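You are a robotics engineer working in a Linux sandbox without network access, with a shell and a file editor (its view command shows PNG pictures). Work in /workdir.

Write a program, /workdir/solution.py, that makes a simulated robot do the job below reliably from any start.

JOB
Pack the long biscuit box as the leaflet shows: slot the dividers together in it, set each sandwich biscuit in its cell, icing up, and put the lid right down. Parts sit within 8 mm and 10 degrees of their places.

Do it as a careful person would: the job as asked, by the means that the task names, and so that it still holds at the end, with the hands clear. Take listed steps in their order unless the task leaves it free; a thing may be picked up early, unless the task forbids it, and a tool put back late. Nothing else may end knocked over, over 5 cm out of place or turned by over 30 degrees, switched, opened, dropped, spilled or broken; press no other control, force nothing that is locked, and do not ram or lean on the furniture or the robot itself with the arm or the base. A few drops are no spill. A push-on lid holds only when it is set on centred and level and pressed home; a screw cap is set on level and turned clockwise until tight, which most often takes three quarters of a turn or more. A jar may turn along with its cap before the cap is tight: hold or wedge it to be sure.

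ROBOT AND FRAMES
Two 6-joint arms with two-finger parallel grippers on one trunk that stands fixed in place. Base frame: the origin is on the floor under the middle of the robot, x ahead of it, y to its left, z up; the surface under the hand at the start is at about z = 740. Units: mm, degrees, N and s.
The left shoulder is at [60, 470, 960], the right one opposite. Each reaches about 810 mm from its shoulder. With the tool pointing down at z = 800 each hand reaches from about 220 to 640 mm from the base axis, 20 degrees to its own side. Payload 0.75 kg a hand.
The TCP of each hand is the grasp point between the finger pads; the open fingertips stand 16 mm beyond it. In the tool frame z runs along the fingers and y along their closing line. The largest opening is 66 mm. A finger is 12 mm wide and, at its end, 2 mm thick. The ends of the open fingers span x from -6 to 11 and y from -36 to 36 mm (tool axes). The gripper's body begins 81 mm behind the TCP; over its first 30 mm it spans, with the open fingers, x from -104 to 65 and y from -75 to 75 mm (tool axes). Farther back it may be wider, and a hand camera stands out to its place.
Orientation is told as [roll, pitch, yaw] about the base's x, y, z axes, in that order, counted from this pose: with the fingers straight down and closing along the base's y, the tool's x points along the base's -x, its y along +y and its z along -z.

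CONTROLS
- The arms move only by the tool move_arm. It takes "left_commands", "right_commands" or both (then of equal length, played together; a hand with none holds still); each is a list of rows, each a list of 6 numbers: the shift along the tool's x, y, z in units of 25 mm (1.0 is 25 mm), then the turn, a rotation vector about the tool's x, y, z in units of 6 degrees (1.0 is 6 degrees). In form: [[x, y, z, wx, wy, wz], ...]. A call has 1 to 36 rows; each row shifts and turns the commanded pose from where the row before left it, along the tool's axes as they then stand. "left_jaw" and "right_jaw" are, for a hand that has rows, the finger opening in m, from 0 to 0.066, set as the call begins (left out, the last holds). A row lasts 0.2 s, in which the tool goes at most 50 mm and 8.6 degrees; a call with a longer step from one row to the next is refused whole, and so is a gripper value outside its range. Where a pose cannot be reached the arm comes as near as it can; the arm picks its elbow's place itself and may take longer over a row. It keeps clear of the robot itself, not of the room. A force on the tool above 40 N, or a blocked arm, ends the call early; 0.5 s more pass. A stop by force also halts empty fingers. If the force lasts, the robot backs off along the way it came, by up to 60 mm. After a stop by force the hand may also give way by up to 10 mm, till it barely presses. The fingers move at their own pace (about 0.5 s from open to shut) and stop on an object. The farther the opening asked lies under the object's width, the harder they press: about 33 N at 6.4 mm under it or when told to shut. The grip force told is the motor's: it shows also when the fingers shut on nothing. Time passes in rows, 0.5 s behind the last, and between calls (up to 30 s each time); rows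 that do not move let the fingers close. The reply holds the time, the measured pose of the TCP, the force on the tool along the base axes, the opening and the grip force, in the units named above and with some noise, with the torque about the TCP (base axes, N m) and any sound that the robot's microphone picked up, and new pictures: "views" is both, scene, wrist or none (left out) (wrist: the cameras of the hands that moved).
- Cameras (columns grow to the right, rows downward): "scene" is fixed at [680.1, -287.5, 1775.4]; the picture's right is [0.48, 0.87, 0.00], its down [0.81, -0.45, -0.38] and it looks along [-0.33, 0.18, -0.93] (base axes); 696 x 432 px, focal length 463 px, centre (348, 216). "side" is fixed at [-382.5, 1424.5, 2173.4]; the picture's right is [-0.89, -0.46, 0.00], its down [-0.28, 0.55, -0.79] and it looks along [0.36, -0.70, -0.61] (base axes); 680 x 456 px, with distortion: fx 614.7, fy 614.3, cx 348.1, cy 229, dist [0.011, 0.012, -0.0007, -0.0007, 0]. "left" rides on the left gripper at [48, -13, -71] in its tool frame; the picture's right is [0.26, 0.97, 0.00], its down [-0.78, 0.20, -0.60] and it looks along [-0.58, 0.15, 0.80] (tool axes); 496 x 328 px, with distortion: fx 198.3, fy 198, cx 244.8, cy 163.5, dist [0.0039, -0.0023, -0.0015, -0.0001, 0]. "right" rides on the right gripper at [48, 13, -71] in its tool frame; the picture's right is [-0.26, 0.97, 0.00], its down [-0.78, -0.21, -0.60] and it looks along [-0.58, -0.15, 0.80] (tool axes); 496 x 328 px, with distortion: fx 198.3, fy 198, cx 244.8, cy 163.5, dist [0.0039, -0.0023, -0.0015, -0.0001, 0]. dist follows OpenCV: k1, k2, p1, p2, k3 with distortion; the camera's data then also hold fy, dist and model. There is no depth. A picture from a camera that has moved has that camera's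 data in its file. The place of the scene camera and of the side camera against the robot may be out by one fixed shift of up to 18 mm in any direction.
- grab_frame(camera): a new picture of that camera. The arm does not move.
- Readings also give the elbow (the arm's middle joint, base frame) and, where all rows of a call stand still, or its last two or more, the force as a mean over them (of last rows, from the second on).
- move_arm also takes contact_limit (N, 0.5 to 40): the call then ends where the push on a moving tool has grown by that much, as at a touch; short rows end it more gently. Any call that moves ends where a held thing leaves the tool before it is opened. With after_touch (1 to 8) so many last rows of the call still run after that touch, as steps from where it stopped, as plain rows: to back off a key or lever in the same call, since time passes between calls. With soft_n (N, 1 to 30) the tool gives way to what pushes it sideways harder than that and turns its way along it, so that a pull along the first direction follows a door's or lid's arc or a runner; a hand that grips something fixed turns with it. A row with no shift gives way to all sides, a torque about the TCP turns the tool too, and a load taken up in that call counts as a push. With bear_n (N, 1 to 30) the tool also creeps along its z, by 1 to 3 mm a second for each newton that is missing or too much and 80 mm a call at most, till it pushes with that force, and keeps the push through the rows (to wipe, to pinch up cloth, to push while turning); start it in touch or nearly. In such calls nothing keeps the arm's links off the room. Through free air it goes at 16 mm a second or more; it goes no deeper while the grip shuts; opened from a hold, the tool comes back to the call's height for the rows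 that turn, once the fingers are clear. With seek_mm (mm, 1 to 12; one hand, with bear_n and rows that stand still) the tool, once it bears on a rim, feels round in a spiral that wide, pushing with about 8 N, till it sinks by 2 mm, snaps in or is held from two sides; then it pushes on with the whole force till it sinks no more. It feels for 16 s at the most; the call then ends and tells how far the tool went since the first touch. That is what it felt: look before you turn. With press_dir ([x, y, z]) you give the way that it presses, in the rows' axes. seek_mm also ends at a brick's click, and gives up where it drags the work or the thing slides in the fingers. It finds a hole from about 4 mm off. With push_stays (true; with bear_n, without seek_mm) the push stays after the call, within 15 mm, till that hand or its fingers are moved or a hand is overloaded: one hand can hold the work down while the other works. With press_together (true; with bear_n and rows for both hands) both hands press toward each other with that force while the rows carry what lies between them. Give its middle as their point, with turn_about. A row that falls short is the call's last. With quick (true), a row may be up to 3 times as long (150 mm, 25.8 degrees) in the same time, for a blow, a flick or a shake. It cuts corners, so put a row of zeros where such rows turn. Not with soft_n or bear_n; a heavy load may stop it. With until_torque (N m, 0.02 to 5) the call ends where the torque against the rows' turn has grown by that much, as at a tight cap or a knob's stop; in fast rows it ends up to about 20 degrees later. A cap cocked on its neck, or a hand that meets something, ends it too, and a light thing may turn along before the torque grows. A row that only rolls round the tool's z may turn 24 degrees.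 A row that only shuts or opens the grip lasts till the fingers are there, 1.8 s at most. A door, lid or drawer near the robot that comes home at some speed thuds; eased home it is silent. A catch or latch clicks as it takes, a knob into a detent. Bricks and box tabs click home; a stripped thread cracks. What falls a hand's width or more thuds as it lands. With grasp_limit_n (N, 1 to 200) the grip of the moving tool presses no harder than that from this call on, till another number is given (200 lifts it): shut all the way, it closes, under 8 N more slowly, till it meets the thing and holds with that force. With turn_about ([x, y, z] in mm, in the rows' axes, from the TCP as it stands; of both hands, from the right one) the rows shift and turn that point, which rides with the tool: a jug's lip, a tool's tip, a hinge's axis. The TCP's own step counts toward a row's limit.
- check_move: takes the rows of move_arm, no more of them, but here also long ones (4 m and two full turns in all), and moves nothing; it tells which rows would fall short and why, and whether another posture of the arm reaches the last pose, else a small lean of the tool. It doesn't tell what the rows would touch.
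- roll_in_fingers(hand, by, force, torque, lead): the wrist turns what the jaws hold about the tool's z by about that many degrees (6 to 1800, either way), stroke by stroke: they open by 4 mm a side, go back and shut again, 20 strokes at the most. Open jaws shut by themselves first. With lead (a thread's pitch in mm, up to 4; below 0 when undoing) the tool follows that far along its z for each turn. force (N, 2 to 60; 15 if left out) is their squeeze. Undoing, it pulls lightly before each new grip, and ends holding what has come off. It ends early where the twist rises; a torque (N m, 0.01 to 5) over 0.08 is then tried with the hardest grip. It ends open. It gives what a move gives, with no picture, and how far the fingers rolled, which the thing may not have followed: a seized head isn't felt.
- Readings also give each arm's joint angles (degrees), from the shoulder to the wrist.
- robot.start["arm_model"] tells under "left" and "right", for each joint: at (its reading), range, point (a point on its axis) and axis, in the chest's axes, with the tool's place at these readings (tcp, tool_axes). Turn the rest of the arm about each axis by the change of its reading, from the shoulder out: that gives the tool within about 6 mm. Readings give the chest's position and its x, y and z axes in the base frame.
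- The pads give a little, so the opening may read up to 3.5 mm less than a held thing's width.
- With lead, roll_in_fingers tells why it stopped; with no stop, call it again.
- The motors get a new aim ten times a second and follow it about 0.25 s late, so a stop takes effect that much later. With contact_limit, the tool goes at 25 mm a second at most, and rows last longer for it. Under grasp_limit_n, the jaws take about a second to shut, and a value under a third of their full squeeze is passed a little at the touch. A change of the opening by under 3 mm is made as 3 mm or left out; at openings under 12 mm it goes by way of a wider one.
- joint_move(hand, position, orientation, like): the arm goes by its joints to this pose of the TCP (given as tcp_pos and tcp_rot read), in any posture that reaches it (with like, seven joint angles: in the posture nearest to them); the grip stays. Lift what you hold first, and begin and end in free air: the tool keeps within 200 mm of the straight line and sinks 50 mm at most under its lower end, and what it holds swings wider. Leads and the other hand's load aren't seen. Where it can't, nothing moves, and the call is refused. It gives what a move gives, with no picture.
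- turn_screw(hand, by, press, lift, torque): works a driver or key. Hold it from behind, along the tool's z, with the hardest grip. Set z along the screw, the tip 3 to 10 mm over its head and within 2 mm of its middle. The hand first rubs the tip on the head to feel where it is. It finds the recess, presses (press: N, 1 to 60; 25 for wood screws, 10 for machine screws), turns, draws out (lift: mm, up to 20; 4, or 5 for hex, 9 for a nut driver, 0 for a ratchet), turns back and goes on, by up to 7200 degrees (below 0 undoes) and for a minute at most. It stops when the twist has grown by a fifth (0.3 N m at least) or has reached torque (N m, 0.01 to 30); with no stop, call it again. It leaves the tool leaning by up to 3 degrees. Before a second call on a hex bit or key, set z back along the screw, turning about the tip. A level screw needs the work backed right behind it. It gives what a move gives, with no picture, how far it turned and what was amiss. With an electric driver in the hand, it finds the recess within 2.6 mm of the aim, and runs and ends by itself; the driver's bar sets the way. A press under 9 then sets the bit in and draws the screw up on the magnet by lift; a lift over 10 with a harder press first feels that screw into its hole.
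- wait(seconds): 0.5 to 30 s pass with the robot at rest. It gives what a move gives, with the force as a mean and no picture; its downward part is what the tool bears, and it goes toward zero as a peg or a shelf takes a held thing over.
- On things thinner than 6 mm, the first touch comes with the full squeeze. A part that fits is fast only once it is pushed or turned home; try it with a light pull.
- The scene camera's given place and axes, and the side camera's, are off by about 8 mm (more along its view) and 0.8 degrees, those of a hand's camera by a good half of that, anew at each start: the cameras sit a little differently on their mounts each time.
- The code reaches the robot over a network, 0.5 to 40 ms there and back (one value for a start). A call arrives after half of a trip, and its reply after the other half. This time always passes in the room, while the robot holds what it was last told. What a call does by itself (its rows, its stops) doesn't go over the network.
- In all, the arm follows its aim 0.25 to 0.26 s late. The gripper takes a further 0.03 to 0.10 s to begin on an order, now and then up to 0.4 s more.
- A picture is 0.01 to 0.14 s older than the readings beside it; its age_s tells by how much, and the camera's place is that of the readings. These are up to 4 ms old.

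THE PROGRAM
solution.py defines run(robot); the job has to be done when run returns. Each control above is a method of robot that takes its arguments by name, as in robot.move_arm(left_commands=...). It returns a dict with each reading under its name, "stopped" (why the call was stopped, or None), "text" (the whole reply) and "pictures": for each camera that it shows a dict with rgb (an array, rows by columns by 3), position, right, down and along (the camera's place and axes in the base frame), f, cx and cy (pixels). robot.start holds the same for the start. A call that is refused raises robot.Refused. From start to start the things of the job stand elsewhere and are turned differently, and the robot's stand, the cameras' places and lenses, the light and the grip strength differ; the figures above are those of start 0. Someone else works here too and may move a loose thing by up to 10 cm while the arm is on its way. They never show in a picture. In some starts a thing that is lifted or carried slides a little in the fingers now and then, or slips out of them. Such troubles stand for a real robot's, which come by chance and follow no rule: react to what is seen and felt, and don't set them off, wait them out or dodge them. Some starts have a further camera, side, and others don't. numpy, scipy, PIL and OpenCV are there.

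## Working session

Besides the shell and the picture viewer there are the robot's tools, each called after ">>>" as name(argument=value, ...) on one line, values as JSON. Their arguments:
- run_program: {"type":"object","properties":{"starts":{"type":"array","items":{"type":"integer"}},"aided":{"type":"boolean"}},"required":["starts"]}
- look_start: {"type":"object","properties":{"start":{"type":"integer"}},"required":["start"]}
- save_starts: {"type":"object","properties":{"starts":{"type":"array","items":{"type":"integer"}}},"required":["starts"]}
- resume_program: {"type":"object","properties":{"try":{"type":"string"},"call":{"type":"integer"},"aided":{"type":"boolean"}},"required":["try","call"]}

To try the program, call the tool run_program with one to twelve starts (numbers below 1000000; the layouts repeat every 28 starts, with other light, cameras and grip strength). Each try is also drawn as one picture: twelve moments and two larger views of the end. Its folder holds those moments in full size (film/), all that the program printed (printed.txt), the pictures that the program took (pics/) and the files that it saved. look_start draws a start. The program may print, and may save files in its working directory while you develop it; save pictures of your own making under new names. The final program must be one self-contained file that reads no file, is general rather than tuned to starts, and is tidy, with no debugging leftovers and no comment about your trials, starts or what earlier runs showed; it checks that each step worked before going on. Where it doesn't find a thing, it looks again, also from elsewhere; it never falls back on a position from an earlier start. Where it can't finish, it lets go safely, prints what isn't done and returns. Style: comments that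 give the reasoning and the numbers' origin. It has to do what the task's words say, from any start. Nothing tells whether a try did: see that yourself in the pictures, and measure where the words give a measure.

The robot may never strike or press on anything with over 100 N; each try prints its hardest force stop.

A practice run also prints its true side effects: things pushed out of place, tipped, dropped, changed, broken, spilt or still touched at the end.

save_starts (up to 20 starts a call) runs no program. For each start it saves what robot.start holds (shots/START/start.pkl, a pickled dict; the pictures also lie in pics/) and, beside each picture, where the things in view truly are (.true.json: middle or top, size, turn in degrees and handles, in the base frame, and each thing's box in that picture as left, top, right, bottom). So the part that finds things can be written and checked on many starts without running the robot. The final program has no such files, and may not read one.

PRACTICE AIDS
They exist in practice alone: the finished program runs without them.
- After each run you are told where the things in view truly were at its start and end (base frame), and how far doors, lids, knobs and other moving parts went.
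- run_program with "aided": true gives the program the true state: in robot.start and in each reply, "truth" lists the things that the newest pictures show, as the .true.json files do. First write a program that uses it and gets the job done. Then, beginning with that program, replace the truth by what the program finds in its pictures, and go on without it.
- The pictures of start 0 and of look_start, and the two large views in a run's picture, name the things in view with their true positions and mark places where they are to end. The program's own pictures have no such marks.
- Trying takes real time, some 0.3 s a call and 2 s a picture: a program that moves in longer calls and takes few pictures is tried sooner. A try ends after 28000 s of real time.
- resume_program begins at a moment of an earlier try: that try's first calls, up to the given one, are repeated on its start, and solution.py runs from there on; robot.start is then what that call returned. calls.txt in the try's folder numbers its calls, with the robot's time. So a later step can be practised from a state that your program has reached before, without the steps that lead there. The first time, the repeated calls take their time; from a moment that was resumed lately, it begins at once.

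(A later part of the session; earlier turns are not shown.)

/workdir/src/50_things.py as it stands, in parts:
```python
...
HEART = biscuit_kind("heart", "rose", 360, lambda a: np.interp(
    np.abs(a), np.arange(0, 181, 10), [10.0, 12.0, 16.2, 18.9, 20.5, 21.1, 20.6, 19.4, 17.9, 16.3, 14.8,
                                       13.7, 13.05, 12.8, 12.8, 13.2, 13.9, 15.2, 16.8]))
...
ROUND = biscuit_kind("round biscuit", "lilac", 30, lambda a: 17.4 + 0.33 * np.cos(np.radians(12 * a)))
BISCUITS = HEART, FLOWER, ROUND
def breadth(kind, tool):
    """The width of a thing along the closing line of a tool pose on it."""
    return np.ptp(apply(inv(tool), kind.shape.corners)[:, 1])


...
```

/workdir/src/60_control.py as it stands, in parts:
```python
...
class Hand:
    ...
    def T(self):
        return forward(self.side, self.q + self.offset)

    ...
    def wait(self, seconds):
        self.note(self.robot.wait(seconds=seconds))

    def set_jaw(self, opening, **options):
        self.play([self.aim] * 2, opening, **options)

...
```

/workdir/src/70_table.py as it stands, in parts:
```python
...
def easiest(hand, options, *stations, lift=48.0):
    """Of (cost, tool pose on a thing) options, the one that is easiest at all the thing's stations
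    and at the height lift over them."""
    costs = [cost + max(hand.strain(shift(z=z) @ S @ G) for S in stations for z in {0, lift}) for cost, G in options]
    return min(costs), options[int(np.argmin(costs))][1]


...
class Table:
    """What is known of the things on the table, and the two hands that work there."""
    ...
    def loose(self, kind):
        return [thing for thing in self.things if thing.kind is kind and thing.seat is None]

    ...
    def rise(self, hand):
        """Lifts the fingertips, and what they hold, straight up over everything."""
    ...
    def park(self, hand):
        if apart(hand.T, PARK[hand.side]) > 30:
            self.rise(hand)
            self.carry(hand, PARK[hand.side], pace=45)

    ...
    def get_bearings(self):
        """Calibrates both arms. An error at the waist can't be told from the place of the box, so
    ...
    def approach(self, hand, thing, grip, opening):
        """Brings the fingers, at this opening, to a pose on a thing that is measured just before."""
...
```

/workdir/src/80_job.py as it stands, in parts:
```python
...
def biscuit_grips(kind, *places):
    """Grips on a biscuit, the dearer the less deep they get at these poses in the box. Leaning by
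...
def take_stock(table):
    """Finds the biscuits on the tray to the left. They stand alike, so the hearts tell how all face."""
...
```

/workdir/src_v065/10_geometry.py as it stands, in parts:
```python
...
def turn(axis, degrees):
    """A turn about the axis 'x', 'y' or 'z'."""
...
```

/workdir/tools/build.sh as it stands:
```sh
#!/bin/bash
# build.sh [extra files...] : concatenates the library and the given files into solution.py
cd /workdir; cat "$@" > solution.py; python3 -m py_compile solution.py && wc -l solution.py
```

>>> run_program(starts=[92,118,123,134,135,210,211,90])

```text
start 92: the program ran to its end; ended at 780 s after 424 calls; force stops 0; side effects: gb flower1 is still touched; picture: runs/066_start92/film.png
truly, at the start (base frame, mm): long biscuit box middle [372.0, -60.0, 757.0], turned -85.0 degrees; long divider middle [315.0, -402.0, 759.0], turned 93.0 degrees; short divider middle [495.0, -292.0, 759.0], turned 7.0 degrees; short divider middle [501.0, -342.0, 759.0], turned 7.0 degrees; short divider middle [507.0, -392.0, 759.0], turned 7.0 degrees; short divider middle [512.0, -441.0, 759.0], turned 7.0 degrees; heart sandwich biscuit middle [410.0, 176.0, 754.0], turned -76.0 degrees; flower sandwich biscuit middle [313.0, 287.0, 754.0], turned -76.0 degrees; round sandwich biscuit middle [522.0, 273.0, 754.0], turned -76.0 degrees; heart sandwich biscuit middle [377.0, 304.0, 754.0], turned -76.0 degrees; flower sandwich biscuit middle [474.0, 192.0, 754.0], turned -76.0 degrees; flower sandwich biscuit middle [330.0, 223.0, 754.0], turned -76.0 degrees; heart sandwich biscuit middle [441.0, 320.0, 754.0], turned -76.0 degrees; round sandwich biscuit middle [538.0, 209.0, 754.0], turned -76.0 degrees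; flower sandwich biscuit middle [394.0, 240.0, 754.0], turned -76.0 degrees; heart sandwich biscuit middle [346.0, 159.0, 754.0], turned -76.0 degrees
truly, at the end (base frame, mm): long biscuit box middle [378.0, -56.0, 757.0], turned -85.0 degrees; long divider middle [379.0, -56.0, 757.0], turned 94.0 degrees; short divider middle [380.0, -82.0, 757.0], turned -1.0 degrees; short divider middle [384.0, -134.0, 757.0], turned 3.0 degrees; short divider middle [377.0, -30.0, 757.0], turned -10.0 degrees; short divider middle [373.0, 22.0, 757.0], turned 19.0 degrees; heart sandwich biscuit middle [410.0, 176.0, 754.0], turned -76.0 degrees; flower sandwich biscuit middle [290.0, 415.0, 962.0], turned -71.0 degrees; round sandwich biscuit middle [522.0, 273.0, 754.0], turned -76.0 degrees; heart sandwich biscuit middle [392.0, 52.0, 754.0], turned -81.0 degrees; flower sandwich biscuit middle [474.0, 192.0, 754.0], turned -76.0 degrees; flower sandwich biscuit middle [351.0, 39.0, 762.0], turned 7.0 degrees; heart sandwich biscuit middle [407.0, -106.0, 754.0], turned -85.0 degrees; round sandwich biscuit middle [406.0, -62.0, 754.0], turned -83.0 degrees; flower sandwich biscuit middle [412.0, -156.0, 754.0], turned -85.0 degrees; heart sandwich biscuit middle [346.0, 159.0, 754.0], turned -76.0 degrees
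Trouble: the flower has slipped out of the fingers.
Trouble: the flower has caught on a wall.
Trouble: the flower doesn't show in the fingers.
Trouble: the flower doesn't show in the fingers.
Trouble: the left arm can't reach [401.  -1. 755.].
Trouble: the left arm can't reach [401.  -1. 797.].
Trouble: the left arm can't reach [401.  -1. 797.].
Not done. Still to be packed: flower, heart, round biscuit, flower, heart, lid.

start 118: the program ran to its end; ended at 839 s after 473 calls; force stops 0; side effects: none; picture: runs/066_start118/film.png
truly, at the start (base frame, mm): long biscuit box middle [365.0, -124.0, 757.0], turned -101.0 degrees; long divider middle [337.0, -433.0, 759.0], turned -91.0 degrees; short divider middle [468.0, -360.0, 759.0], turned -1.0 degrees; short divider middle [467.0, -410.0, 759.0], turned -1.0 degrees; short divider middle [467.0, -460.0, 759.0], turned -1.0 degrees; short divider middle [466.0, -510.0, 759.0], turned -1.0 degrees; heart sandwich biscuit middle [357.0, 142.0, 754.0], turned -104.0 degrees; flower sandwich biscuit middle [325.0, 286.0, 754.0], turned -104.0 degrees; round sandwich biscuit middle [501.0, 175.0, 754.0], turned -104.0 degrees; heart sandwich biscuit middle [389.0, 271.0, 754.0], turned -104.0 degrees; flower sandwich biscuit middle [421.0, 127.0, 754.0], turned -104.0 degrees; flower sandwich biscuit middle [309.0, 222.0, 754.0], turned -104.0 degrees; heart sandwich biscuit middle [453.0, 255.0, 754.0], turned -104.0 degrees; round sandwich biscuit middle [485.0, 111.0, 754.0], turned -104.0 degrees; flower sandwich biscuit middle [373.0, 206.0, 754.0], turned -104.0 degrees; heart sandwich biscuit middle [293.0, 158.0, 754.0], turned -104.0 degrees
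truly, at the end (base frame, mm): long biscuit box middle [369.0, -112.0, 757.0], turned -102.0 degrees; long divider middle [369.0, -111.0, 757.0], turned -102.0 degrees; short divider middle [353.0, -188.0, 757.0], turned -13.0 degrees; short divider middle [363.0, -137.0, 757.0], turned -12.0 degrees; short divider middle [374.0, -86.0, 757.0], turned -14.0 degrees; short divider middle [385.0, -35.0, 757.0], turned -13.0 degrees; heart sandwich biscuit middle [353.0, -55.0, 754.0], turned -104.0 degrees; flower sandwich biscuit middle [372.0, -219.0, 754.0], turned -102.0 degrees; round sandwich biscuit middle [396.0, -121.0, 754.0], turned -102.0 degrees; heart sandwich biscuit middle [385.0, -166.0, 754.0], turned -102.0 degrees; flower sandwich biscuit middle [403.0, -66.0, 754.0], turned -104.0 degrees; flower sandwich biscuit middle [333.0, -158.0, 754.0], turned -99.0 degrees; heart sandwich biscuit middle [412.0, -15.0, 754.0], turned -101.0 degrees; round sandwich biscuit middle [344.0, -106.0, 754.0], turned -103.0 degrees; flower sandwich biscuit middle [363.0, -6.0, 754.0], turned -103.0 degrees; heart sandwich biscuit middle [323.0, -207.0, 754.0], turned -101.0 degrees
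Trouble: the round biscuit isn't where it was.
The box is packed and its lid is down.

start 123: the program ran to its end; ended at 1128 s after 603 calls; force stops 0; side effects: none; picture: runs/066_start123/film.png
truly, at the start (base frame, mm): long biscuit box middle [492.0, -148.0, 757.0], turned -87.0 degrees; long divider middle [432.0, -457.0, 759.0], turned -102.0 degrees; short divider middle [575.0, -410.0, 759.0], turned -12.0 degrees; short divider middle [565.0, -459.0, 759.0], turned -12.0 degrees; short divider middle [554.0, -508.0, 759.0], turned -12.0 degrees; short divider middle [544.0, -557.0, 759.0], turned -12.0 degrees; heart sandwich biscuit middle [488.0, 84.0, 754.0], turned -101.0 degrees; flower sandwich biscuit middle [449.0, 226.0, 754.0], turned -101.0 degrees; round sandwich biscuit middle [630.0, 122.0, 754.0], turned -101.0 degrees; heart sandwich biscuit middle [514.0, 213.0, 754.0], turned -101.0 degrees; flower sandwich biscuit middle [552.0, 70.0, 754.0], turned -101.0 degrees; flower sandwich biscuit middle [436.0, 161.0, 754.0], turned -101.0 degrees; heart sandwich biscuit middle [578.0, 200.0, 754.0], turned -101.0 degrees; round sandwich biscuit middle [617.0, 57.0, 754.0], turned -101.0 degrees; flower sandwich biscuit middle [501.0, 148.0, 754.0], turned -101.0 degrees; heart sandwich biscuit middle [423.0, 97.0, 754.0], turned -101.0 degrees
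truly, at the end (base frame, mm): long biscuit box middle [493.0, -150.0, 757.0], turned -85.0 degrees; long divider middle [492.0, -150.0, 757.0], turned -85.0 degrees; short divider middle [499.0, -228.0, 757.0], turned 1.0 degrees; short divider middle [494.0, -176.0, 757.0], turned 5.0 degrees; short divider middle [490.0, -124.0, 757.0], turned 5.0 degrees; short divider middle [486.0, -72.0, 757.0], turned 5.0 degrees; heart sandwich biscuit middle [472.0, -255.0, 754.0], turned -84.0 degrees; flower sandwich biscuit middle [515.0, -96.0, 754.0], turned -85.0 degrees; round sandwich biscuit middle [519.0, -148.0, 754.0], turned -86.0 degrees; heart sandwich biscuit middle [519.0, -201.0, 754.0], turned -86.0 degrees; flower sandwich biscuit middle [459.0, -49.0, 754.0], turned -86.0 degrees; flower sandwich biscuit middle [471.0, -203.0, 754.0], turned -85.0 degrees; heart sandwich biscuit middle [509.0, -43.0, 754.0], turned -84.0 degrees; round sandwich biscuit middle [466.0, -149.0, 754.0], turned -86.0 degrees; flower sandwich biscuit middle [526.0, -250.0, 754.0], turned -85.0 degrees; heart sandwich biscuit middle [459.0, -102.0, 754.0], turned -85.0 degrees
Trouble: the right arm can't reach [447. 114. 806.].
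The box is packed and its lid is down.

start 134: the program ran to its end; ended at 780 s after 435 calls; force stops 0; side effects: none; picture: runs/066_start134/film.png
truly, at the start (base frame, mm): long biscuit box middle [360.0, -50.0, 757.0], turned -93.0 degrees; long divider middle [368.0, -363.0, 759.0], turned -88.0 degrees; short divider middle [495.0, -283.0, 759.0], turned 2.0 degrees; short divider middle [497.0, -333.0, 759.0], turned 2.0 degrees; short divider middle [499.0, -383.0, 759.0], turned 2.0 degrees; short divider middle [501.0, -433.0, 759.0], turned 2.0 degrees; heart sandwich biscuit middle [398.0, 181.0, 754.0], turned -91.0 degrees; flower sandwich biscuit middle [335.0, 314.0, 754.0], turned -91.0 degrees; round sandwich biscuit middle [531.0, 243.0, 754.0], turned -91.0 degrees; heart sandwich biscuit middle [401.0, 313.0, 754.0], turned -91.0 degrees; flower sandwich biscuit middle [464.0, 179.0, 754.0], turned -91.0 degrees; flower sandwich biscuit middle [333.0, 248.0, 754.0], turned -91.0 degrees; heart sandwich biscuit middle [467.0, 311.0, 754.0], turned -91.0 degrees; round sandwich biscuit middle [530.0, 177.0, 754.0], turned -91.0 degrees; flower sandwich biscuit middle [399.0, 247.0, 754.0], turned -91.0 degrees; heart sandwich biscuit middle [332.0, 182.0, 754.0], turned -91.0 degrees
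truly, at the end (base frame, mm): long biscuit box middle [358.0, -70.0, 757.0], turned -90.0 degrees; long divider middle [358.0, -69.0, 757.0], turned -90.0 degrees; short divider middle [358.0, -147.0, 757.0], turned -1.0 degrees; short divider middle [358.0, -95.0, 757.0], turned 0.0 degrees; short divider middle [359.0, -43.0, 757.0], turned 3.0 degrees; short divider middle [359.0, 9.0, 757.0], turned -1.0 degrees; heart sandwich biscuit middle [332.0, -13.0, 754.0], turned -91.0 degrees; flower sandwich biscuit middle [382.0, -171.0, 754.0], turned -91.0 degrees; round sandwich biscuit middle [386.0, -67.0, 754.0], turned -90.0 degrees; heart sandwich biscuit middle [384.0, 38.0, 754.0], turned -91.0 degrees; flower sandwich biscuit middle [332.0, -119.0, 754.0], turned -91.0 degrees; flower sandwich biscuit middle [384.0, -15.0, 754.0], turned -91.0 degrees; heart sandwich biscuit middle [383.0, -118.0, 754.0], turned -92.0 degrees; round sandwich biscuit middle [333.0, -64.0, 754.0], turned -90.0 degrees; flower sandwich biscuit middle [333.0, 36.0, 754.0], turned -90.0 degrees; heart sandwich biscuit middle [329.0, -170.0, 754.0], turned -90.0 degrees
The box is packed and its lid is down.

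start 135: the program ran to its end; ended at 974 s after 536 calls; force stops 0; side effects: none; picture: runs/066_start135/film.png
truly, at the start (base frame, mm): long biscuit box middle [426.0, -170.0, 757.0], turned -100.0 degrees; long divider middle [373.0, -557.0, 759.0], turned -97.0 degrees; short divider middle [528.0, -403.0, 759.0], turned 7.0 degrees; short divider middle [534.0, -453.0, 759.0], turned 7.0 degrees; short divider middle [540.0, -503.0, 759.0], turned 7.0 degrees; short divider middle [546.0, -552.0, 759.0], turned 7.0 degrees; heart sandwich biscuit middle [427.0, 63.0, 754.0], turned -94.0 degrees; flower sandwich biscuit middle [371.0, 200.0, 754.0], turned -94.0 degrees; round sandwich biscuit middle [563.0, 120.0, 754.0], turned -94.0 degrees; heart sandwich biscuit middle [437.0, 195.0, 754.0], turned -94.0 degrees; flower sandwich biscuit middle [493.0, 59.0, 754.0], turned -94.0 degrees; flower sandwich biscuit middle [366.0, 134.0, 754.0], turned -94.0 degrees; heart sandwich biscuit middle [502.0, 190.0, 754.0], turned -94.0 degrees; round sandwich biscuit middle [559.0, 54.0, 754.0], turned -94.0 degrees; flower sandwich biscuit middle [432.0, 129.0, 754.0], turned -94.0 degrees; heart sandwich biscuit middle [361.0, 68.0, 754.0], turned -94.0 degrees
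truly, at the end (base frame, mm): long biscuit box middle [430.0, -163.0, 757.0], turned -100.0 degrees; long divider middle [430.0, -162.0, 757.0], turned 80.0 degrees; short divider middle [416.0, -239.0, 757.0], turned -10.0 degrees; short divider middle [425.0, -188.0, 757.0], turned -10.0 degrees; short divider middle [443.0, -86.0, 757.0], turned -11.0 degrees; short divider middle [434.0, -137.0, 757.0], turned -10.0 degrees; heart sandwich biscuit middle [445.0, -219.0, 754.0], turned -101.0 degrees; flower sandwich biscuit middle [436.0, -270.0, 754.0], turned -100.0 degrees; round sandwich biscuit middle [455.0, -167.0, 754.0], turned -100.0 degrees; heart sandwich biscuit middle [384.0, -259.0, 754.0], turned -99.0 degrees; flower sandwich biscuit middle [393.0, -210.0, 754.0], turned -99.0 degrees; flower sandwich biscuit middle [464.0, -116.0, 754.0], turned -100.0 degrees; heart sandwich biscuit middle [412.0, -108.0, 754.0], turned -100.0 degrees; round sandwich biscuit middle [404.0, -157.0, 754.0], turned -100.0 degrees; flower sandwich biscuit middle [421.0, -58.0, 754.0], turned -100.0 degrees; heart sandwich biscuit middle [472.0, -65.0, 754.0], turned -99.0 degrees
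Trouble: the right arm can't reach [494.  51. 774.].
The box is packed and its lid is down.

start 210: the program ran to its end; ended at 880 s after 489 calls; force stops 0; side effects: none; picture: runs/066_start210/film.png
truly, at the start (base frame, mm): long biscuit box middle [374.0, 8.0, 757.0], turned -84.0 degrees; long divider middle [343.0, -357.0, 759.0], turned -83.0 degrees; short divider middle [463.0, -267.0, 759.0], turned 7.0 degrees; short divider middle [469.0, -317.0, 759.0], turned 7.0 degrees; short divider middle [475.0, -367.0, 759.0], turned 7.0 degrees; short divider middle [481.0, -416.0, 759.0], turned 7.0 degrees; heart sandwich biscuit middle [375.0, 214.0, 754.0], turned -93.0 degrees; flower sandwich biscuit middle [315.0, 349.0, 754.0], turned -93.0 degrees; round sandwich biscuit middle [510.0, 273.0, 754.0], turned -93.0 degrees; heart sandwich biscuit middle [381.0, 345.0, 754.0], turned -93.0 degrees; flower sandwich biscuit middle [440.0, 210.0, 754.0], turned -93.0 degrees; flower sandwich biscuit middle [312.0, 283.0, 754.0], turned -93.0 degrees; heart sandwich biscuit middle [447.0, 342.0, 754.0], turned -93.0 degrees; round sandwich biscuit middle [506.0, 207.0, 754.0], turned -93.0 degrees; flower sandwich biscuit middle [378.0, 279.0, 754.0], turned -93.0 degrees; heart sandwich biscuit middle [309.0, 217.0, 754.0], turned -93.0 degrees
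truly, at the end (base frame, mm): long biscuit box middle [365.0, -20.0, 757.0], turned -77.0 degrees; long divider middle [365.0, -19.0, 757.0], turned -77.0 degrees; short divider middle [347.0, 57.0, 757.0], turned 9.0 degrees; short divider middle [382.0, -95.0, 757.0], turned 8.0 degrees; short divider middle [370.0, -44.0, 757.0], turned 11.0 degrees; short divider middle [359.0, 6.0, 757.0], turned 12.0 degrees; heart sandwich biscuit middle [326.0, 28.0, 754.0], turned -78.0 degrees; flower sandwich biscuit middle [378.0, 39.0, 754.0], turned -78.0 degrees; round sandwich biscuit middle [390.0, -12.0, 754.0], turned -77.0 degrees; heart sandwich biscuit middle [365.0, 88.0, 754.0], turned -78.0 degrees; flower sandwich biscuit middle [412.0, -115.0, 754.0], turned -77.0 degrees; flower sandwich biscuit middle [316.0, 79.0, 754.0], turned -78.0 degrees; heart sandwich biscuit middle [398.0, -65.0, 754.0], turned -77.0 degrees; round sandwich biscuit middle [339.0, -25.0, 754.0], turned -77.0 degrees; flower sandwich biscuit middle [350.0, -73.0, 754.0], turned -77.0 degrees; heart sandwich biscuit middle [358.0, -123.0, 754.0], turned -75.0 degrees
The box is packed and its lid is down.

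start 211: the program ran to its end; ended at 944 s after 512 calls; force stops 0; side effects: none; picture: runs/066_start211/film.png
truly, at the start (base frame, mm): long biscuit box middle [359.0, -172.0, 757.0], turned -83.0 degrees; long divider middle [346.0, -476.0, 759.0], turned -87.0 degrees; short divider middle [472.0, -394.0, 759.0], turned 3.0 degrees; short divider middle [475.0, -444.0, 759.0], turned 3.0 degrees; short divider middle [478.0, -494.0, 759.0], turned 3.0 degrees; short divider middle [480.0, -544.0, 759.0], turned 3.0 degrees; heart sandwich biscuit middle [366.0, 69.0, 754.0], turned -95.0 degrees; flower sandwich biscuit middle [311.0, 206.0, 754.0], turned -95.0 degrees; round sandwich biscuit middle [503.0, 124.0, 754.0], turned -95.0 degrees; heart sandwich biscuit middle [377.0, 201.0, 754.0], turned -95.0 degrees; flower sandwich biscuit middle [431.0, 63.0, 754.0], turned -95.0 degrees; flower sandwich biscuit middle [305.0, 140.0, 754.0], turned -95.0 degrees; heart sandwich biscuit middle [442.0, 195.0, 754.0], turned -95.0 degrees; round sandwich biscuit middle [497.0, 58.0, 754.0], turned -95.0 degrees; flower sandwich biscuit middle [371.0, 135.0, 754.0], turned -95.0 degrees; heart sandwich biscuit middle [300.0, 75.0, 754.0], turned -95.0 degrees
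truly, at the end (base frame, mm): long biscuit box middle [368.0, -168.0, 757.0], turned -82.0 degrees; long divider middle [367.0, -168.0, 757.0], turned 98.0 degrees; short divider middle [371.0, -194.0, 757.0], turned 8.0 degrees; short divider middle [378.0, -245.0, 757.0], turned 8.0 degrees; short divider middle [364.0, -142.0, 757.0], turned 8.0 degrees; short divider middle [357.0, -91.0, 757.0], turned 8.0 degrees; heart sandwich biscuit middle [400.0, -216.0, 754.0], turned -82.0 degrees; flower sandwich biscuit middle [327.0, -70.0, 754.0], turned -83.0 degrees; round sandwich biscuit middle [394.0, -164.0, 754.0], turned -82.0 degrees; heart sandwich biscuit middle [354.0, -275.0, 754.0], turned -83.0 degrees; flower sandwich biscuit middle [387.0, -111.0, 754.0], turned -81.0 degrees; flower sandwich biscuit middle [410.0, -264.0, 754.0], turned -82.0 degrees; heart sandwich biscuit middle [335.0, -123.0, 754.0], turned -82.0 degrees; round sandwich biscuit middle [341.0, -174.0, 754.0], turned -82.0 degrees; flower sandwich biscuit middle [347.0, -224.0, 754.0], turned -82.0 degrees; heart sandwich biscuit middle [381.0, -61.0, 754.0], turned -80.0 degrees
Trouble: the flower has slipped out of the fingers.
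The box is packed and its lid is down.

start 90: the program ran to its end; ended at 839 s after 466 calls; force stops 0; side effects: none; picture: runs/066_start90/film.png
truly, at the start (base frame, mm): long biscuit box middle [365.0, -124.0, 757.0], turned -101.0 degrees; long divider middle [337.0, -433.0, 759.0], turned -91.0 degrees; short divider middle [468.0, -360.0, 759.0], turned -1.0 degrees; short divider middle [467.0, -410.0, 759.0], turned -1.0 degrees; short divider middle [467.0, -460.0, 759.0], turned -1.0 degrees; short divider middle [466.0, -510.0, 759.0], turned -1.0 degrees; heart sandwich biscuit middle [357.0, 142.0, 754.0], turned -104.0 degrees; flower sandwich biscuit middle [325.0, 286.0, 754.0], turned -104.0 degrees; round sandwich biscuit middle [501.0, 175.0, 754.0], turned -104.0 degrees; heart sandwich biscuit middle [389.0, 271.0, 754.0], turned -104.0 degrees; flower sandwich biscuit middle [421.0, 127.0, 754.0], turned -104.0 degrees; flower sandwich biscuit middle [309.0, 222.0, 754.0], turned -104.0 degrees; heart sandwich biscuit middle [453.0, 255.0, 754.0], turned -104.0 degrees; round sandwich biscuit middle [485.0, 111.0, 754.0], turned -104.0 degrees; flower sandwich biscuit middle [373.0, 206.0, 754.0], turned -104.0 degrees; heart sandwich biscuit middle [293.0, 158.0, 754.0], turned -104.0 degrees
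truly, at the end (base frame, mm): long biscuit box middle [368.0, -113.0, 757.0], turned -102.0 degrees; long divider middle [369.0, -113.0, 757.0], turned -102.0 degrees; short divider middle [363.0, -138.0, 757.0], turned -12.0 degrees; short divider middle [353.0, -189.0, 757.0], turned -11.0 degrees; short divider middle [374.0, -87.0, 757.0], turned -13.0 degrees; short divider middle [385.0, -36.0, 757.0], turned -13.0 degrees; heart sandwich biscuit middle [352.0, -57.0, 754.0], turned -101.0 degrees; flower sandwich biscuit middle [372.0, -220.0, 754.0], turned -102.0 degrees; round sandwich biscuit middle [395.0, -121.0, 754.0], turned -102.0 degrees; heart sandwich biscuit middle [385.0, -171.0, 754.0], turned -103.0 degrees; flower sandwich biscuit middle [403.0, -68.0, 754.0], turned -102.0 degrees; flower sandwich biscuit middle [331.0, -159.0, 754.0], turned -101.0 degrees; heart sandwich biscuit middle [413.0, -18.0, 754.0], turned -98.0 degrees; round sandwich biscuit middle [343.0, -107.0, 754.0], turned -101.0 degrees; flower sandwich biscuit middle [360.0, -7.0, 754.0], turned -102.0 degrees; heart sandwich biscuit middle [320.0, -208.0, 754.0], turned -100.0 degrees
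The box is packed and its lid is down.
```

```bash
cd /workdir && for s in 92 118 123 134 135 210 211 90; do echo -n "$s: "; grep '^shut' runs/066_start$s/log.txt | grep '(1.0' | awk '{printf "%s/%s ",$3,$4}'; echo; done; n=$(grep -n 'TROUBLE' runs/066_start92/log.txt | head -1 | cut -d: -f1); sed -n "$((n-22)),\$p" runs/066_start92/log.txt | cut -c1-170 | sed 's/ sag .*//; s/ off \[.*//' | head -230
```

```text
92: 33.2/1.1 30.4/3.0 35.3/0.6 34.0/1.2 36.3/1.0 31.5/2.4 33.2/1.2 32.9/1.4 33.2/1.0 33.2/0.9 
118: 30.7/2.6 30.0/3.5 30.5/2.8 30.0/3.3 36.0/1.5 29.0/10.8 32.6/1.1 28.8/3.9 29.5/3.4 31.2/4.0 33.4/0.9 29.8/3.6 29.5/3.1 29.5/2.9 
123: 30.0/3.3 34.0/1.2 30.0/3.1 33.3/1.2 35.1/1.0 31.4/2.5 31.1/2.6 36.3/1.0 29.6/3.0 30.7/2.8 30.3/3.2 29.6/3.3 32.6/3.4 31.8/3.1 35.1/1.0 30.3/3.2 31.1/2.8 29.6/3.8 30.3/2.9 
134: 30.4/3.1 30.4/4.1 31.4/3.7 31.4/2.5 31.4/2.3 30.1/3.5 30.1/3.7 34.2/1.1 35.2/1.1 35.5/1.1 29.8/3.7 29.1/4.3 
135: 34.0/1.1 33.4/1.4 32.9/2.7 35.2/1.3 30.4/3.3 29.1/2.6 33.4/1.1 33.4/1.2 31.3/2.5 35.4/1.1 35.2/1.2 30.8/3.5 30.4/3.7 34.0/0.9 31.0/3.0 
210: 31.5/2.4 31.9/1.4 31.2/3.5 30.3/2.6 31.9/1.8 30.6/2.3 33.7/1.3 35.0/1.1 31.3/2.7 30.9/2.1 34.1/1.2 
211: 30.1/3.0 29.9/2.9 31.7/2.2 35.2/0.9 30.4/3.1 33.4/1.2 34.0/0.9 33.4/1.2 31.3/2.6 35.2/0.9 35.2/1.0 29.7/2.8 33.4/0.9 34.0/0.9 31.3/2.4 
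90: 33.2/1.2 33.7/1.1 33.0/1.9 34.5/1.0 34.5/2.8 33.3/1.3 33.7/1.1 32.0/1.4 33.0/1.4 33.3/2.1 31.5/2.6 30.4/3.2 32.5/1.5 34.2/0.9 
      -> box [380.5 -51.7 740.3] yaw 3.94 tilt 0.00 0.00
   fit 201 measure flower m68 s0.94 pic 69 [-0.59 -0.47  0.42 -0.28  0.89 -0.14]
   fit 202 measure flower m70 s0.97 pic 69 [-2.27 -0.88 -7.2  -0.78  2.97 -0.13]
   MEASURED flower [-0.6 -0.5 0.4] yaw -0.14 tilt -0.28 0.89
   fit 203 measure short divider m35 s0.65 pic 69 [-0.1   0.61 -0.12  0.78 -0.01 -0.29]
   fit 204 measure short divider m30 s0.60 pic 69 [-0.64 -2.36 -1.04  2.49  0.13 -0.24]
   fit 205 measure short divider m36 s0.67 pic 69 [-0.34  0.54 -0.15  0.81 -0.6  11.38]
   fit 206 measure short divider m12 s0.21 pic 69 [ 0.27 -0.2   0.01  0.27  0.13 -3.48]
   MEASURED short divider [-0.1 0.6 -0.1] yaw -0.29 tilt 0.78 -0.00
      mv r by [ -95.05 -288.55  151.11] err [ 0.4  -0.86  0.12] str 329
      mv l by [  24.19 -200.3  -156.21] err [ 0.87  1.3  -0.43] str 370
look 70 left t=648.8 open 65.5 sq 0.1 [328.9 219.4 787.6] yaw -75.41 tilt 0.08 -0.09
   fit 207 locate flower m71 s0.99 pic 70 
      -> flower [329.3 221.2 744.0] yaw 14.26 tilt 0.00 0.00
      mv l by [ -0.75   2.18 -17.09] err [ 0.54 -1.44 -0.41] str 369
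      mv l by [-0.54  1.44  0.41] err [-1.33  0.16 -0.21] str 369
      mv l by [ 1.33 -0.16  0.21] err [ 0.11  0.03 -0.11] str 369
      mv l by [ -0.11  -0.03 -15.89] err [-1.25  0.61 -0.72] str 368
shut left 32.9 1.4 (1.0,) [328.1 220.9 755.2] yaw -75.91 tilt -0.16 0.33
      mv l by [ 0.    0.   45.85] err [-0.76  0.81 -0.93] str 372
PLAY STOPPED stopped in row 10 (left hand): the held thing left the tool; the commanded pose is now the measured one []
      mv l by [  20.31 -174.61    0.7 ] err [-0.26  2.56 -0.03] str 515
TROUBLE the flower has slipped out of the fingers
      mv l by [-42.14 -13.57 134.87] err [ 1.02  2.49 -3.7 ] str 535
look 71 left t=676.1 open 65.9 sq 0.1 [305.3 40.2 930.0] yaw 20.09 tilt 1.02 0.03
   fit 208 locate flower m45 s0.88 pic 71 
      -> flower [412.2 -156.5 754.8] yaw 5.43 tilt 0.00 0.00
   fit 209 locate flower m43 s0.63 pic 71 
      mv l by [27.05 -9.22  3.86] err [-1.32  0.06 -0.82] str 548
look 72 left t=679.4 open 65.9 sq 0.0 [331.5 29.6 934.4] yaw 59.86 tilt 0.86 4.59
   fit 210 locate flower m36 s0.58 pic 72 
      mv l by [-20.87  47.39   1.26] err [0.82 0.11 0.34] str 505
look 73 left t=684.5 open 65.9 sq 0.1 [311.0 78.1 934.7] yaw -34.91 tilt 0.18 0.34
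   fit 211 locate flower m51 s0.98 pic 73 
      -> flower [393.2 4.5 755.7] yaw 5.31 tilt 0.00 0.00
   fit 212 locate flower m34 s0.69 pic 73 
      mv l by [ -88.57 -113.29  -12.69] err [-1.09  2.16 -1.36] str 546
look 74 left t=687.4 open 65.9 sq 0.1 [221.8 -33.1 921.0] yaw -9.91 tilt 0.86 -9.43
   fit 213 locate flower m38 s0.84 pic 74 
      -> flower [375.5 -0.1 763.7] yaw 6.45 tilt 0.00 0.00
      mv l by [ 155.25   31.74 -112.95] err [-2.75 -2.79  1.3 ] str 550
look 75 left t=691.1 open 65.9 sq 0.1 [374.6 -3.5 809.0] yaw -23.45 tilt -0.13 -7.33
   fit 214 locate flower m6 s0.13 pic 75 
   fit 215 locate flower m42 s0.93 pic 75 
      -> flower [396.4 1.4 750.8] yaw 5.42 tilt 0.00 0.00
      mv l by [ 23.     6.03 -18.11] err [-0.48 -0.32 -0.41] str 558
look 76 left t=693.0 open 65.9 sq 0.0 [397.7 0.5 793.8] yaw -24.55 tilt -0.12 -6.69
   fit 216 locate flower m45 s0.98 pic 76 
      -> flower [398.8 0.9 747.5] yaw 5.59 tilt 0.00 0.00
      mv l by [  2.22   0.02 -19.  ] err [ 0.58  0.17 -0.47] str 559
      mv l by [ -0.58  -0.17 -15.53] err [ 1.96 -1.52  4.74] str 558
      mv l by [-1.96  1.52 -4.74] err [ 0.83 -0.36  3.93] str 558
      mv l by [-0.83  0.36 -3.93] err [ 1.66 -1.4   1.64] str 558
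shut left 33.2 1.0 (1.0,) [401.9 -2.0 760.5] yaw -24.41 tilt -0.28 -7.33
      mv l by [ 0.    0.   40.77] err [-1.19  0.75 -1.1 ] str 561
      mv l by [-51.17  49.     0.82] err [ 1.99 -1.23  0.3 ] str 492
look 77 left t=709.0 open 33.2 sq 1.0 [350.2 48.4 798.5] yaw -25.58 tilt 0.07 -6.58
   fit 217 <genexpr> flower m47 s0.92 pic 77 [ 1.34  0.12  0.71  0.22 -1.48 -0.41]
   fit 218 <genexpr> flower m47 s0.92 pic 77 [ 0.41  0.12  1.87  1.34 -4.01  0.07]
   fit 219 locate box m183 s0.69 pic 77 
   fit 220 locate box m187 s0.69 pic 77 
   fit 221 locate box m106 s0.39 pic 77 
      -> box [378.2 -52.3 740.3] yaw 4.75 tilt 0.00 0.00
   IN BOX flower [-21.0 105.8 44.7] yaw -0.27 tilt -0.30 -1.16
      mv l by [-4.44 -3.79 -6.78] err [1.3  1.65 1.51] str 497
      mv l by [-1.3  -1.65 -1.51] err [-0.09  1.55 -0.7 ] str 497
      mv l by [ 0.09 -1.55  0.7 ] err [ 0.48 -0.54  1.19] str 497
      mv l by [ -0.48   0.54 -25.98] err [ 0.98 -2.32  5.07] str 495
look 78 left t=718.3 open 33.2 sq 1.0 [347.5 43.9 771.4] yaw -25.48 tilt -0.10 -5.81
   fit 222 <genexpr> flower m14 s0.23 pic 78 [ 1.24  1.1  -0.06  0.27 -0.26  1.14]
   fit 223 <genexpr> flower m46 s0.87 pic 78 [  3.49  -0.11 -15.84   0.37 -16.16   0.05]
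   LOW flower [-26.6 100.5 32.5] yaw 0.04 tilt -8.94 -13.84
      mv l by [ 0.    0.   30.78] err [-1.    0.35 -0.89] str 498
      mv l by [ 55.42 -44.88   0.71] err [-1.68  0.52 -1.6 ] str 567
      mv l by [  1.68  -0.52 -36.84] err [-0.16  1.61 -3.8 ] str 564
      mv l by [ 0.    0.   28.59] err [0.17 0.37 1.01] str 564
TROUBLE the flower has caught on a wall
      mv l by [-2.42  0.66  4.9 ] err [ 1.42 -0.86 -0.48] str 560
look 79 left t=730.9 open 65.9 sq 0.0 [400.8 -1.0 794.7] yaw -24.42 tilt -0.36 -6.79
   fit 224 locate flower m66 s1.00 pic 79 
      -> flower [397.3 0.5 746.0] yaw 5.18 tilt 0.00 0.00
      mv l by [ -2.94   1.84 -21.1 ] err [-1.59  1.64 -3.08] str 558
      mv l by [ 1.59 -1.64  3.08] err [ 0.72 -1.03  1.34] str 558
      mv l by [-0.72  1.03 -1.34] err [-0.23  0.37 -0.26] str 558
      mv l by [  0.23  -0.37 -15.74] err [ 0.67 -1.44  0.54] str 557
      mv l by [-0.67  1.44 -0.54] err [-0.43 -1.51 -0.6 ] str 557
      mv l by [0.43 1.51 0.6 ] err [-1.16  0.71 -2.09] str 557
shut left 33.2 0.9 (1.0,) [399.7 -0.3 757.8] yaw -25.03 tilt 0.24 -7.03
      mv l by [ 0.    0.   44.42] err [-0.34  0.65  2.28] str 561
      mv l by [-56.26  47.83  -2.5 ] err [ 1.32 -0.52  2.68] str 489
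look 80 left t=751.7 open 33.2 sq 0.8 [343.1 48.6 803.0] yaw -25.26 tilt -0.02 -7.05
   fit 225 <genexpr> flower m45 s0.94 pic 80 [-0.97  0.11 -0.27  0.4  -0.92 -0.44]
   fit 226 <genexpr> flower m45 s0.94 pic 80 [-1.34  0.07  0.22  1.07 -1.85 -0.22]
   fit 227 locate box m180 s0.66 pic 80 
   fit 228 locate box m169 s0.67 pic 80 
   fit 229 locate box m114 s0.41 pic 80 
      -> box [380.5 -56.6 740.3] yaw 4.61 tilt 0.00 0.00
   IN BOX flower [-26.6 107.2 51.2] yaw 0.08 tilt -1.11 -1.39
      mv l by [ -1.37  -3.41 -13.19] err [ 0.52 -0.3   1.48] str 496
      mv l by [ -0.52   0.3  -28.12] err [-2.17 -1.16  0.96] str 494
look 81 left t=757.5 open 33.4 sq 0.7 [341.9 43.4 765.4] yaw -25.67 tilt 0.30 -5.74
   fit 230 <genexpr> flower m9 s0.15 pic 81 [-0.78  1.59 -0.35  0.32 -0.16 -0.28]
   fit 231 <genexpr> flower m13 s0.23 pic 81 [ 3.64  0.66 -8.29  4.02  4.55 -1.24]
TROUBLE the flower doesn't show in the fingers
      mv l by [ 0.    0.   36.49] err [ 0.14  0.47 -1.27] str 497
      mv l by [2.72 0.41 1.02] err [-1.5  -0.82  0.42] str 497
look 82 left t=761.4 open 33.2 sq 0.9 [342.7 43.6 801.7] yaw -25.96 tilt 0.45 -5.93
   fit 232 <genexpr> flower m9 s0.18 pic 82 [-0.85  0.41 -0.62  0.41  0.16 -2.08]
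   fit 233 <genexpr> flower m15 s0.31 pic 82 [ 2.71  1.92 -5.98  2.32 -0.06 -4.14]
TROUBLE the flower doesn't show in the fingers
      mv l by [ 55.67 -43.73   0.09] err [-3.56 -0.06 -2.06] str 563
look 83 left t=763.8 open 33.2 sq 0.9 [393.3 0.1 798.5] yaw -25.52 tilt 0.49 -5.51
   fit 234 <genexpr> flower m16 s0.27 pic 83 [ 0.9   1.7  -0.12  0.25 -0.1   2.27]
   fit 235 <genexpr> flower m34 s0.85 pic 83 [  4.08  -0.27 -22.25   0.3  -25.54   0.8 ]
TROUBLE the left arm can't reach [401.  -1. 755.]
      mv l by [-51.53  46.23 -19.2 ] err [ 1.05 -1.19  0.03] str 574
look 84 left t=766.5 open 33.2 sq 0.6 [342.3 45.2 779.2] yaw -24.89 tilt 0.93 19.31
   fit 236 <genexpr> flower m42 s0.88 pic 84 [-0.02  0.19 -0.52 -0.13 -0.86 -0.45]
   fit 237 <genexpr> flower m39 s0.81 pic 84 [-0.62  0.26 -0.53 -0.24 -2.02 -0.4 ]
   fit 238 locate box m81 s0.58 pic 84 
   fit 239 locate box m50 s0.41 pic 84 
   fit 240 locate box m56 s0.39 pic 84 
      -> box [376.5 -53.9 740.2] yaw 4.88 tilt 0.00 0.00
   IN BOX flower [-23.7 100.5 50.5] yaw 0.10 tilt -0.07 -1.04
      mv l by [ -5.29   3.18 -12.42] err [-0.32 -1.38  0.27] str 571
      mv l by [ 0.32  1.38 -0.27] err [-1.62  0.1  -1.08] str 571
      mv l by [ 1.62 -0.1   1.08] err [ 0.38 -0.82  0.1 ] str 571
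      mv l by [-0.38  0.82 -2.92] err [ 0.25 -1.72  1.68] str 571
look 85 left t=775.0 open 33.4 sq 1.6 [337.2 47.0 767.3] yaw -25.09 tilt 0.35 20.21
   fit 241 <genexpr> flower m6 s0.12 pic 85 [-0.09  0.15  0.07  0.13  0.04 -0.08]
   fit 242 <genexpr> flower m51 s0.94 pic 85 [ -4.35  -0.21  -2.55   1.3  -31.2   -0.37]
   LOW flower [-28.7 102.5 37.3] yaw 0.56 tilt -16.93 -26.37
      mv l by [ 0.    0.   21.14] err [-0.11  0.49 -1.22] str 573
TROUBLE the left arm can't reach [401.  -1. 797.]
TROUBLE the left arm can't reach [401.  -1. 797.]
      mv l by [-37.14 372.47 154.12] err [-0.81 -1.98  0.92] str 316
```

View /workdir/runs/066_start92/film.png

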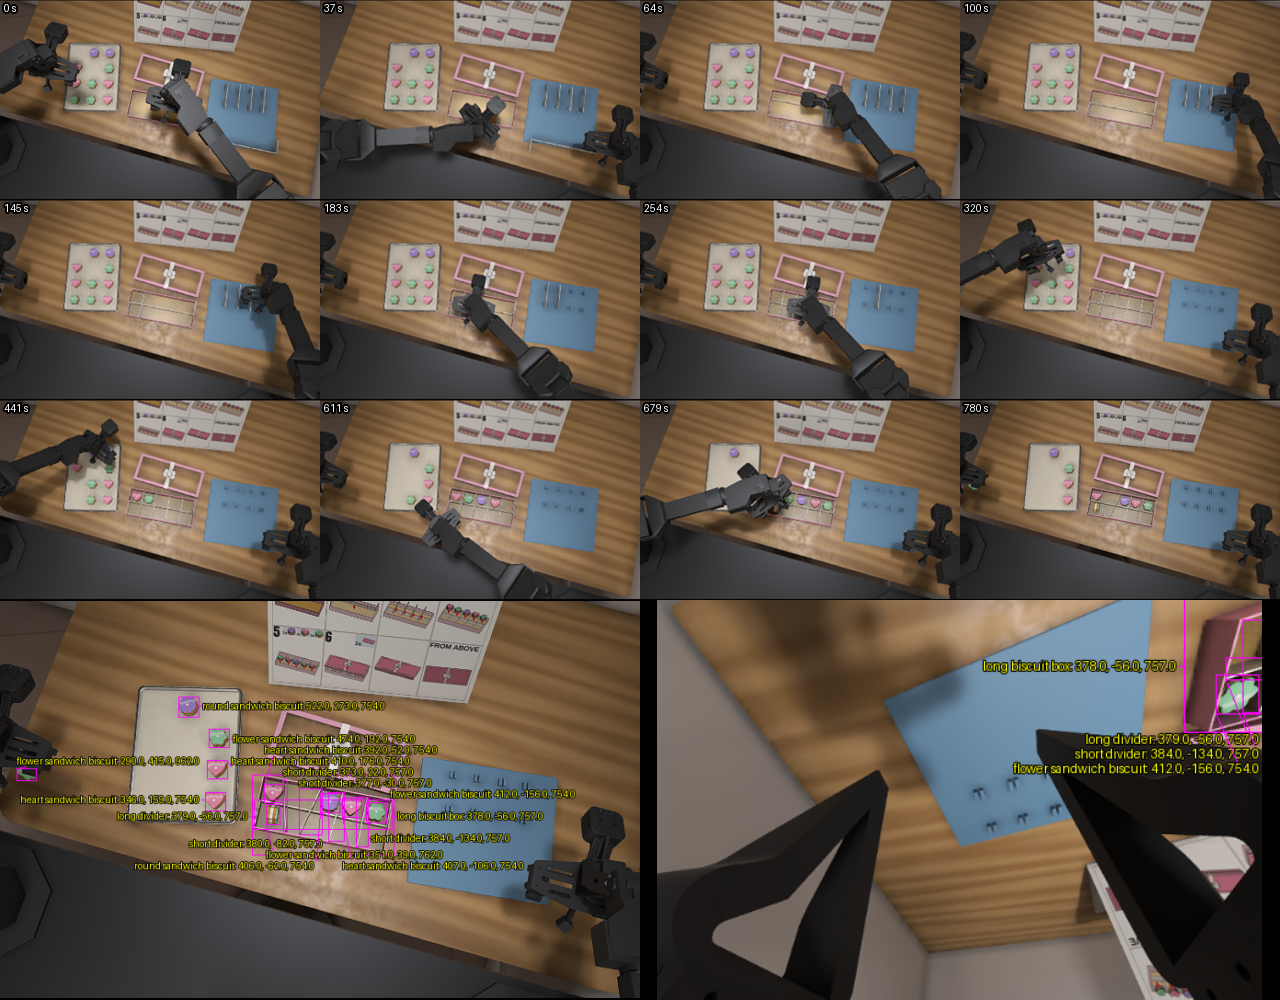

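```bash
cd /workdir && for f in $(grep -l "slipped out" runs/0[3-6]*/printed.txt); do d=$(dirname $f); echo "$(basename $d): $(grep -c . $f) | $(grep slipped $f | sed 's/Trouble: the //; s/ has slipped out of the fingers.//' | tr '\n' ',') | $(tail -1 $f | cut -c1-50)"; done; echo; ls -d runs/0[3-6]*/ | wc -l; grep -l "packed and\|Not done" runs/0[3-6]*/printed.txt | wc -l
```

```text
030_start94: 9 | heart, | Not done. Still to be packed: heart, flower, flowe
042_start116: 4 | long divider, | The box is packed and its lid is down.
042_start127: 7 | flower, | Not done. Still to be packed: flower, flower, hear
055_start118: 2 | round biscuit, | The box is packed and its lid is down.
059_start136: 2 | flower, | The box is packed and its lid is down.
063_start204: 2 | flower, | The box is packed and its lid is down.
063_start205: 2 | flower, | The box is packed and its lid is down.
066_start211: 2 | flower, | The box is packed and its lid is down.
066_start92: 8 | flower, | Not done. Still to be packed: flower, heart, round

124
72
```

```bash
cd /workdir && for f in $(grep -l "slipped out" runs/0[3-6]*/log.txt); do echo "== $f"; grep -B4 "TROUBLE.*slipped" $f | cut -c1-120 | sed 's/ sag .*//' | grep -v fit; done | head -120
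```

```text
== runs/030_start94/log.txt
      mv r by [1.13 1.76 1.92] err [-0.9   0.93  0.37] str 564
shut right 32.5 2.2 (4.5, array([31.75, 28.65, 25.55])) [311.3 116.3 757.2] yaw 47.38 tilt 0.24 -21.23
PLAY STOPPED stopped in row 5 (right hand): the held thing left the tool; the commanded pose is now the measured one []
      mv r by [ 0.    0.   44.67] err [ -0.78   0.78 -11.4 ] str 565
TROUBLE the heart has slipped out of the fingers
== runs/042_start116/log.txt
      mv r by [  0.42  -0.4  -15.92] err [0.97 0.59 0.93] str 366
shut right 0.8 33.1 (200.0,) [425.3 -460.6 760.4] yaw 90.55 tilt 0.01 0.11
PLAY STOPPED stopped in row 8 (right hand): the held thing left the tool; the commanded pose is now the measured one []
      mv r by [ 0.    0.   42.41] err [-0.69 -0.12 -0.83] str 371
TROUBLE the long divider has slipped out of the fingers
== runs/042_start127/log.txt
      mv r by [-4.56 -3.87 -1.62] err [ 3.22  2.45 -0.38] str 416
      mv r by [-3.22 -2.45  0.38] err [ 3.42  1.24 -1.08] str 416
shut right 31.7 2.3 (2.5,) [416.1 -250.2 776.5] yaw -20.42 tilt 0.93 -0.40
      mv r by [ 0.    0.   24.76] err [ 1.88  2.31 -0.46] str 419
TROUBLE the flower has slipped out of the fingers
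== runs/055_start118/log.txt
PLAY STOPPED stopped in row 2 (left hand): the held thing left the tool; the commanded pose is now the measured one []
nip l 35.8 True |37.5>37.2/0.5 |34.3!>35.0/0.0 34.6/0.3 34.6/1.0 34.6/0.8 34.6/1.2
      mv l by [ 0.    0.   44.82] err [-0.48  0.4  -2.  ] str 442
shut left 0.0 25.3 (2.5,) [506.0 176.0 803.8] yaw -58.44 tilt -0.11 -28.37
TROUBLE the round biscuit has slipped out of the fingers
== runs/059_start136/log.txt
      mv l by [ -0.33  -0.2  -16.68] err [-0.22 -0.15 -0.13] str 332
shut left 33.0 1.9 (2.5,) [397.8 287.0 756.1] yaw -28.77 tilt -0.21 -13.90
PLAY STOPPED stopped in row 8 (left hand): the held thing left the tool; the commanded pose is now the measured one []
      mv l by [ 0.    0.   45.44] err [-0.46 -0.21  0.23] str 336
TROUBLE the flower has slipped out of the fingers
== runs/066_start211/log.txt
      mv l by [  0.35  -0.74 -14.45] err [-0.08 -0.31 -0.29] str 329
shut left 34.0 0.9 (1.0,) [307.9 204.7 756.2] yaw -94.03 tilt 0.03 -13.99
PLAY STOPPED stopped in row 6 (left hand): the held thing left the tool; the commanded pose is now the measured one []
      mv l by [ 0.    0.   45.29] err [ 1.67  0.19 -3.56] str 334
TROUBLE the flower has slipped out of the fingers
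== runs/066_start92/log.txt
shut left 32.9 1.4 (1.0,) [328.1 220.9 755.2] yaw -75.91 tilt -0.16 0.33
      mv l by [ 0.    0.   45.85] err [-0.76  0.81 -0.93] str 372
PLAY STOPPED stopped in row 10 (left hand): the held thing left the tool; the commanded pose is now the measured one []
      mv l by [  20.31 -174.61    0.7 ] err [-0.26  2.56 -0.03] str 515
TROUBLE the flower has slipped out of the fingers
```

```bash
cd /workdir && cat > tools/x_grip4.py <<'E'

def run(robot):
    out=open('grips.txt','w');seed=int(robot.start['left_tcp_pos'][0]*10)%2
    table=Table(robot);table.get_bearings();take_stock(table);hand=table.left
    things=[t for k in BISCUITS for t in table.loose(k)]
    P=np.array([t.T[:2,3] for t in things])@turn('z',table.front)[:2,:2];P=np.round((P-(P[:,0].max()-198,P[:,1].min()))/66).astype(int)
    IDX={(0,0):9,(0,1):5,(0,2):1,(1,0):0,(1,1):8,(1,2):3,(2,0):4,(2,2):6,(3,0):7,(3,1):2}
    SLOT={0:0,3:1,6:2,9:3,1:0,4:1,5:2,8:3,2:0,7:1};say={}
    for b,p in zip(things,P):
        try:
            i=IDX[tuple(p)];M='AB'[(SLOT[i]+seed)%2]
            c,grip=easiest(hand,[o for o in biscuit_grips(b.kind) if b.kind is not HEART or breadth(HEART,o[1])<36],b.T)
            w=breadth(b.kind,grip);table.approach(hand,b,grip,w+17);s=[];w-=1.2*(b.kind is ROUND)
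            for rep in range(10):
                tr=[]
                for k in range(4):
                    hand.set_jaw(0,grasp_limit_n=1.0 if k==0 or M=='A' else 2.0);a=hand.opening
                    hand.wait(1.5);q=hand.squeeze;hand.wait(.5);q=(q+hand.squeeze)/2
                    tr.append((a,hand.opening,round(q,1)))
                    if q>1.7: break
                s.append(tr);hand.set_jaw(w+17,grasp_limit_n=200)
            say[i]=M
            print(repr((M,i,b.kind.name[0],round(float(w),1),s)),file=out,flush=True);table.rise(hand)
        except (Trouble,KeyError) as t: pass
    table.park(hand);print(' '.join(f'{i}{say[i]}' for i in sorted(say)))
E
tools/build.sh src/*.py tools/x_grip4.py
```

```text
1638 solution.py
```

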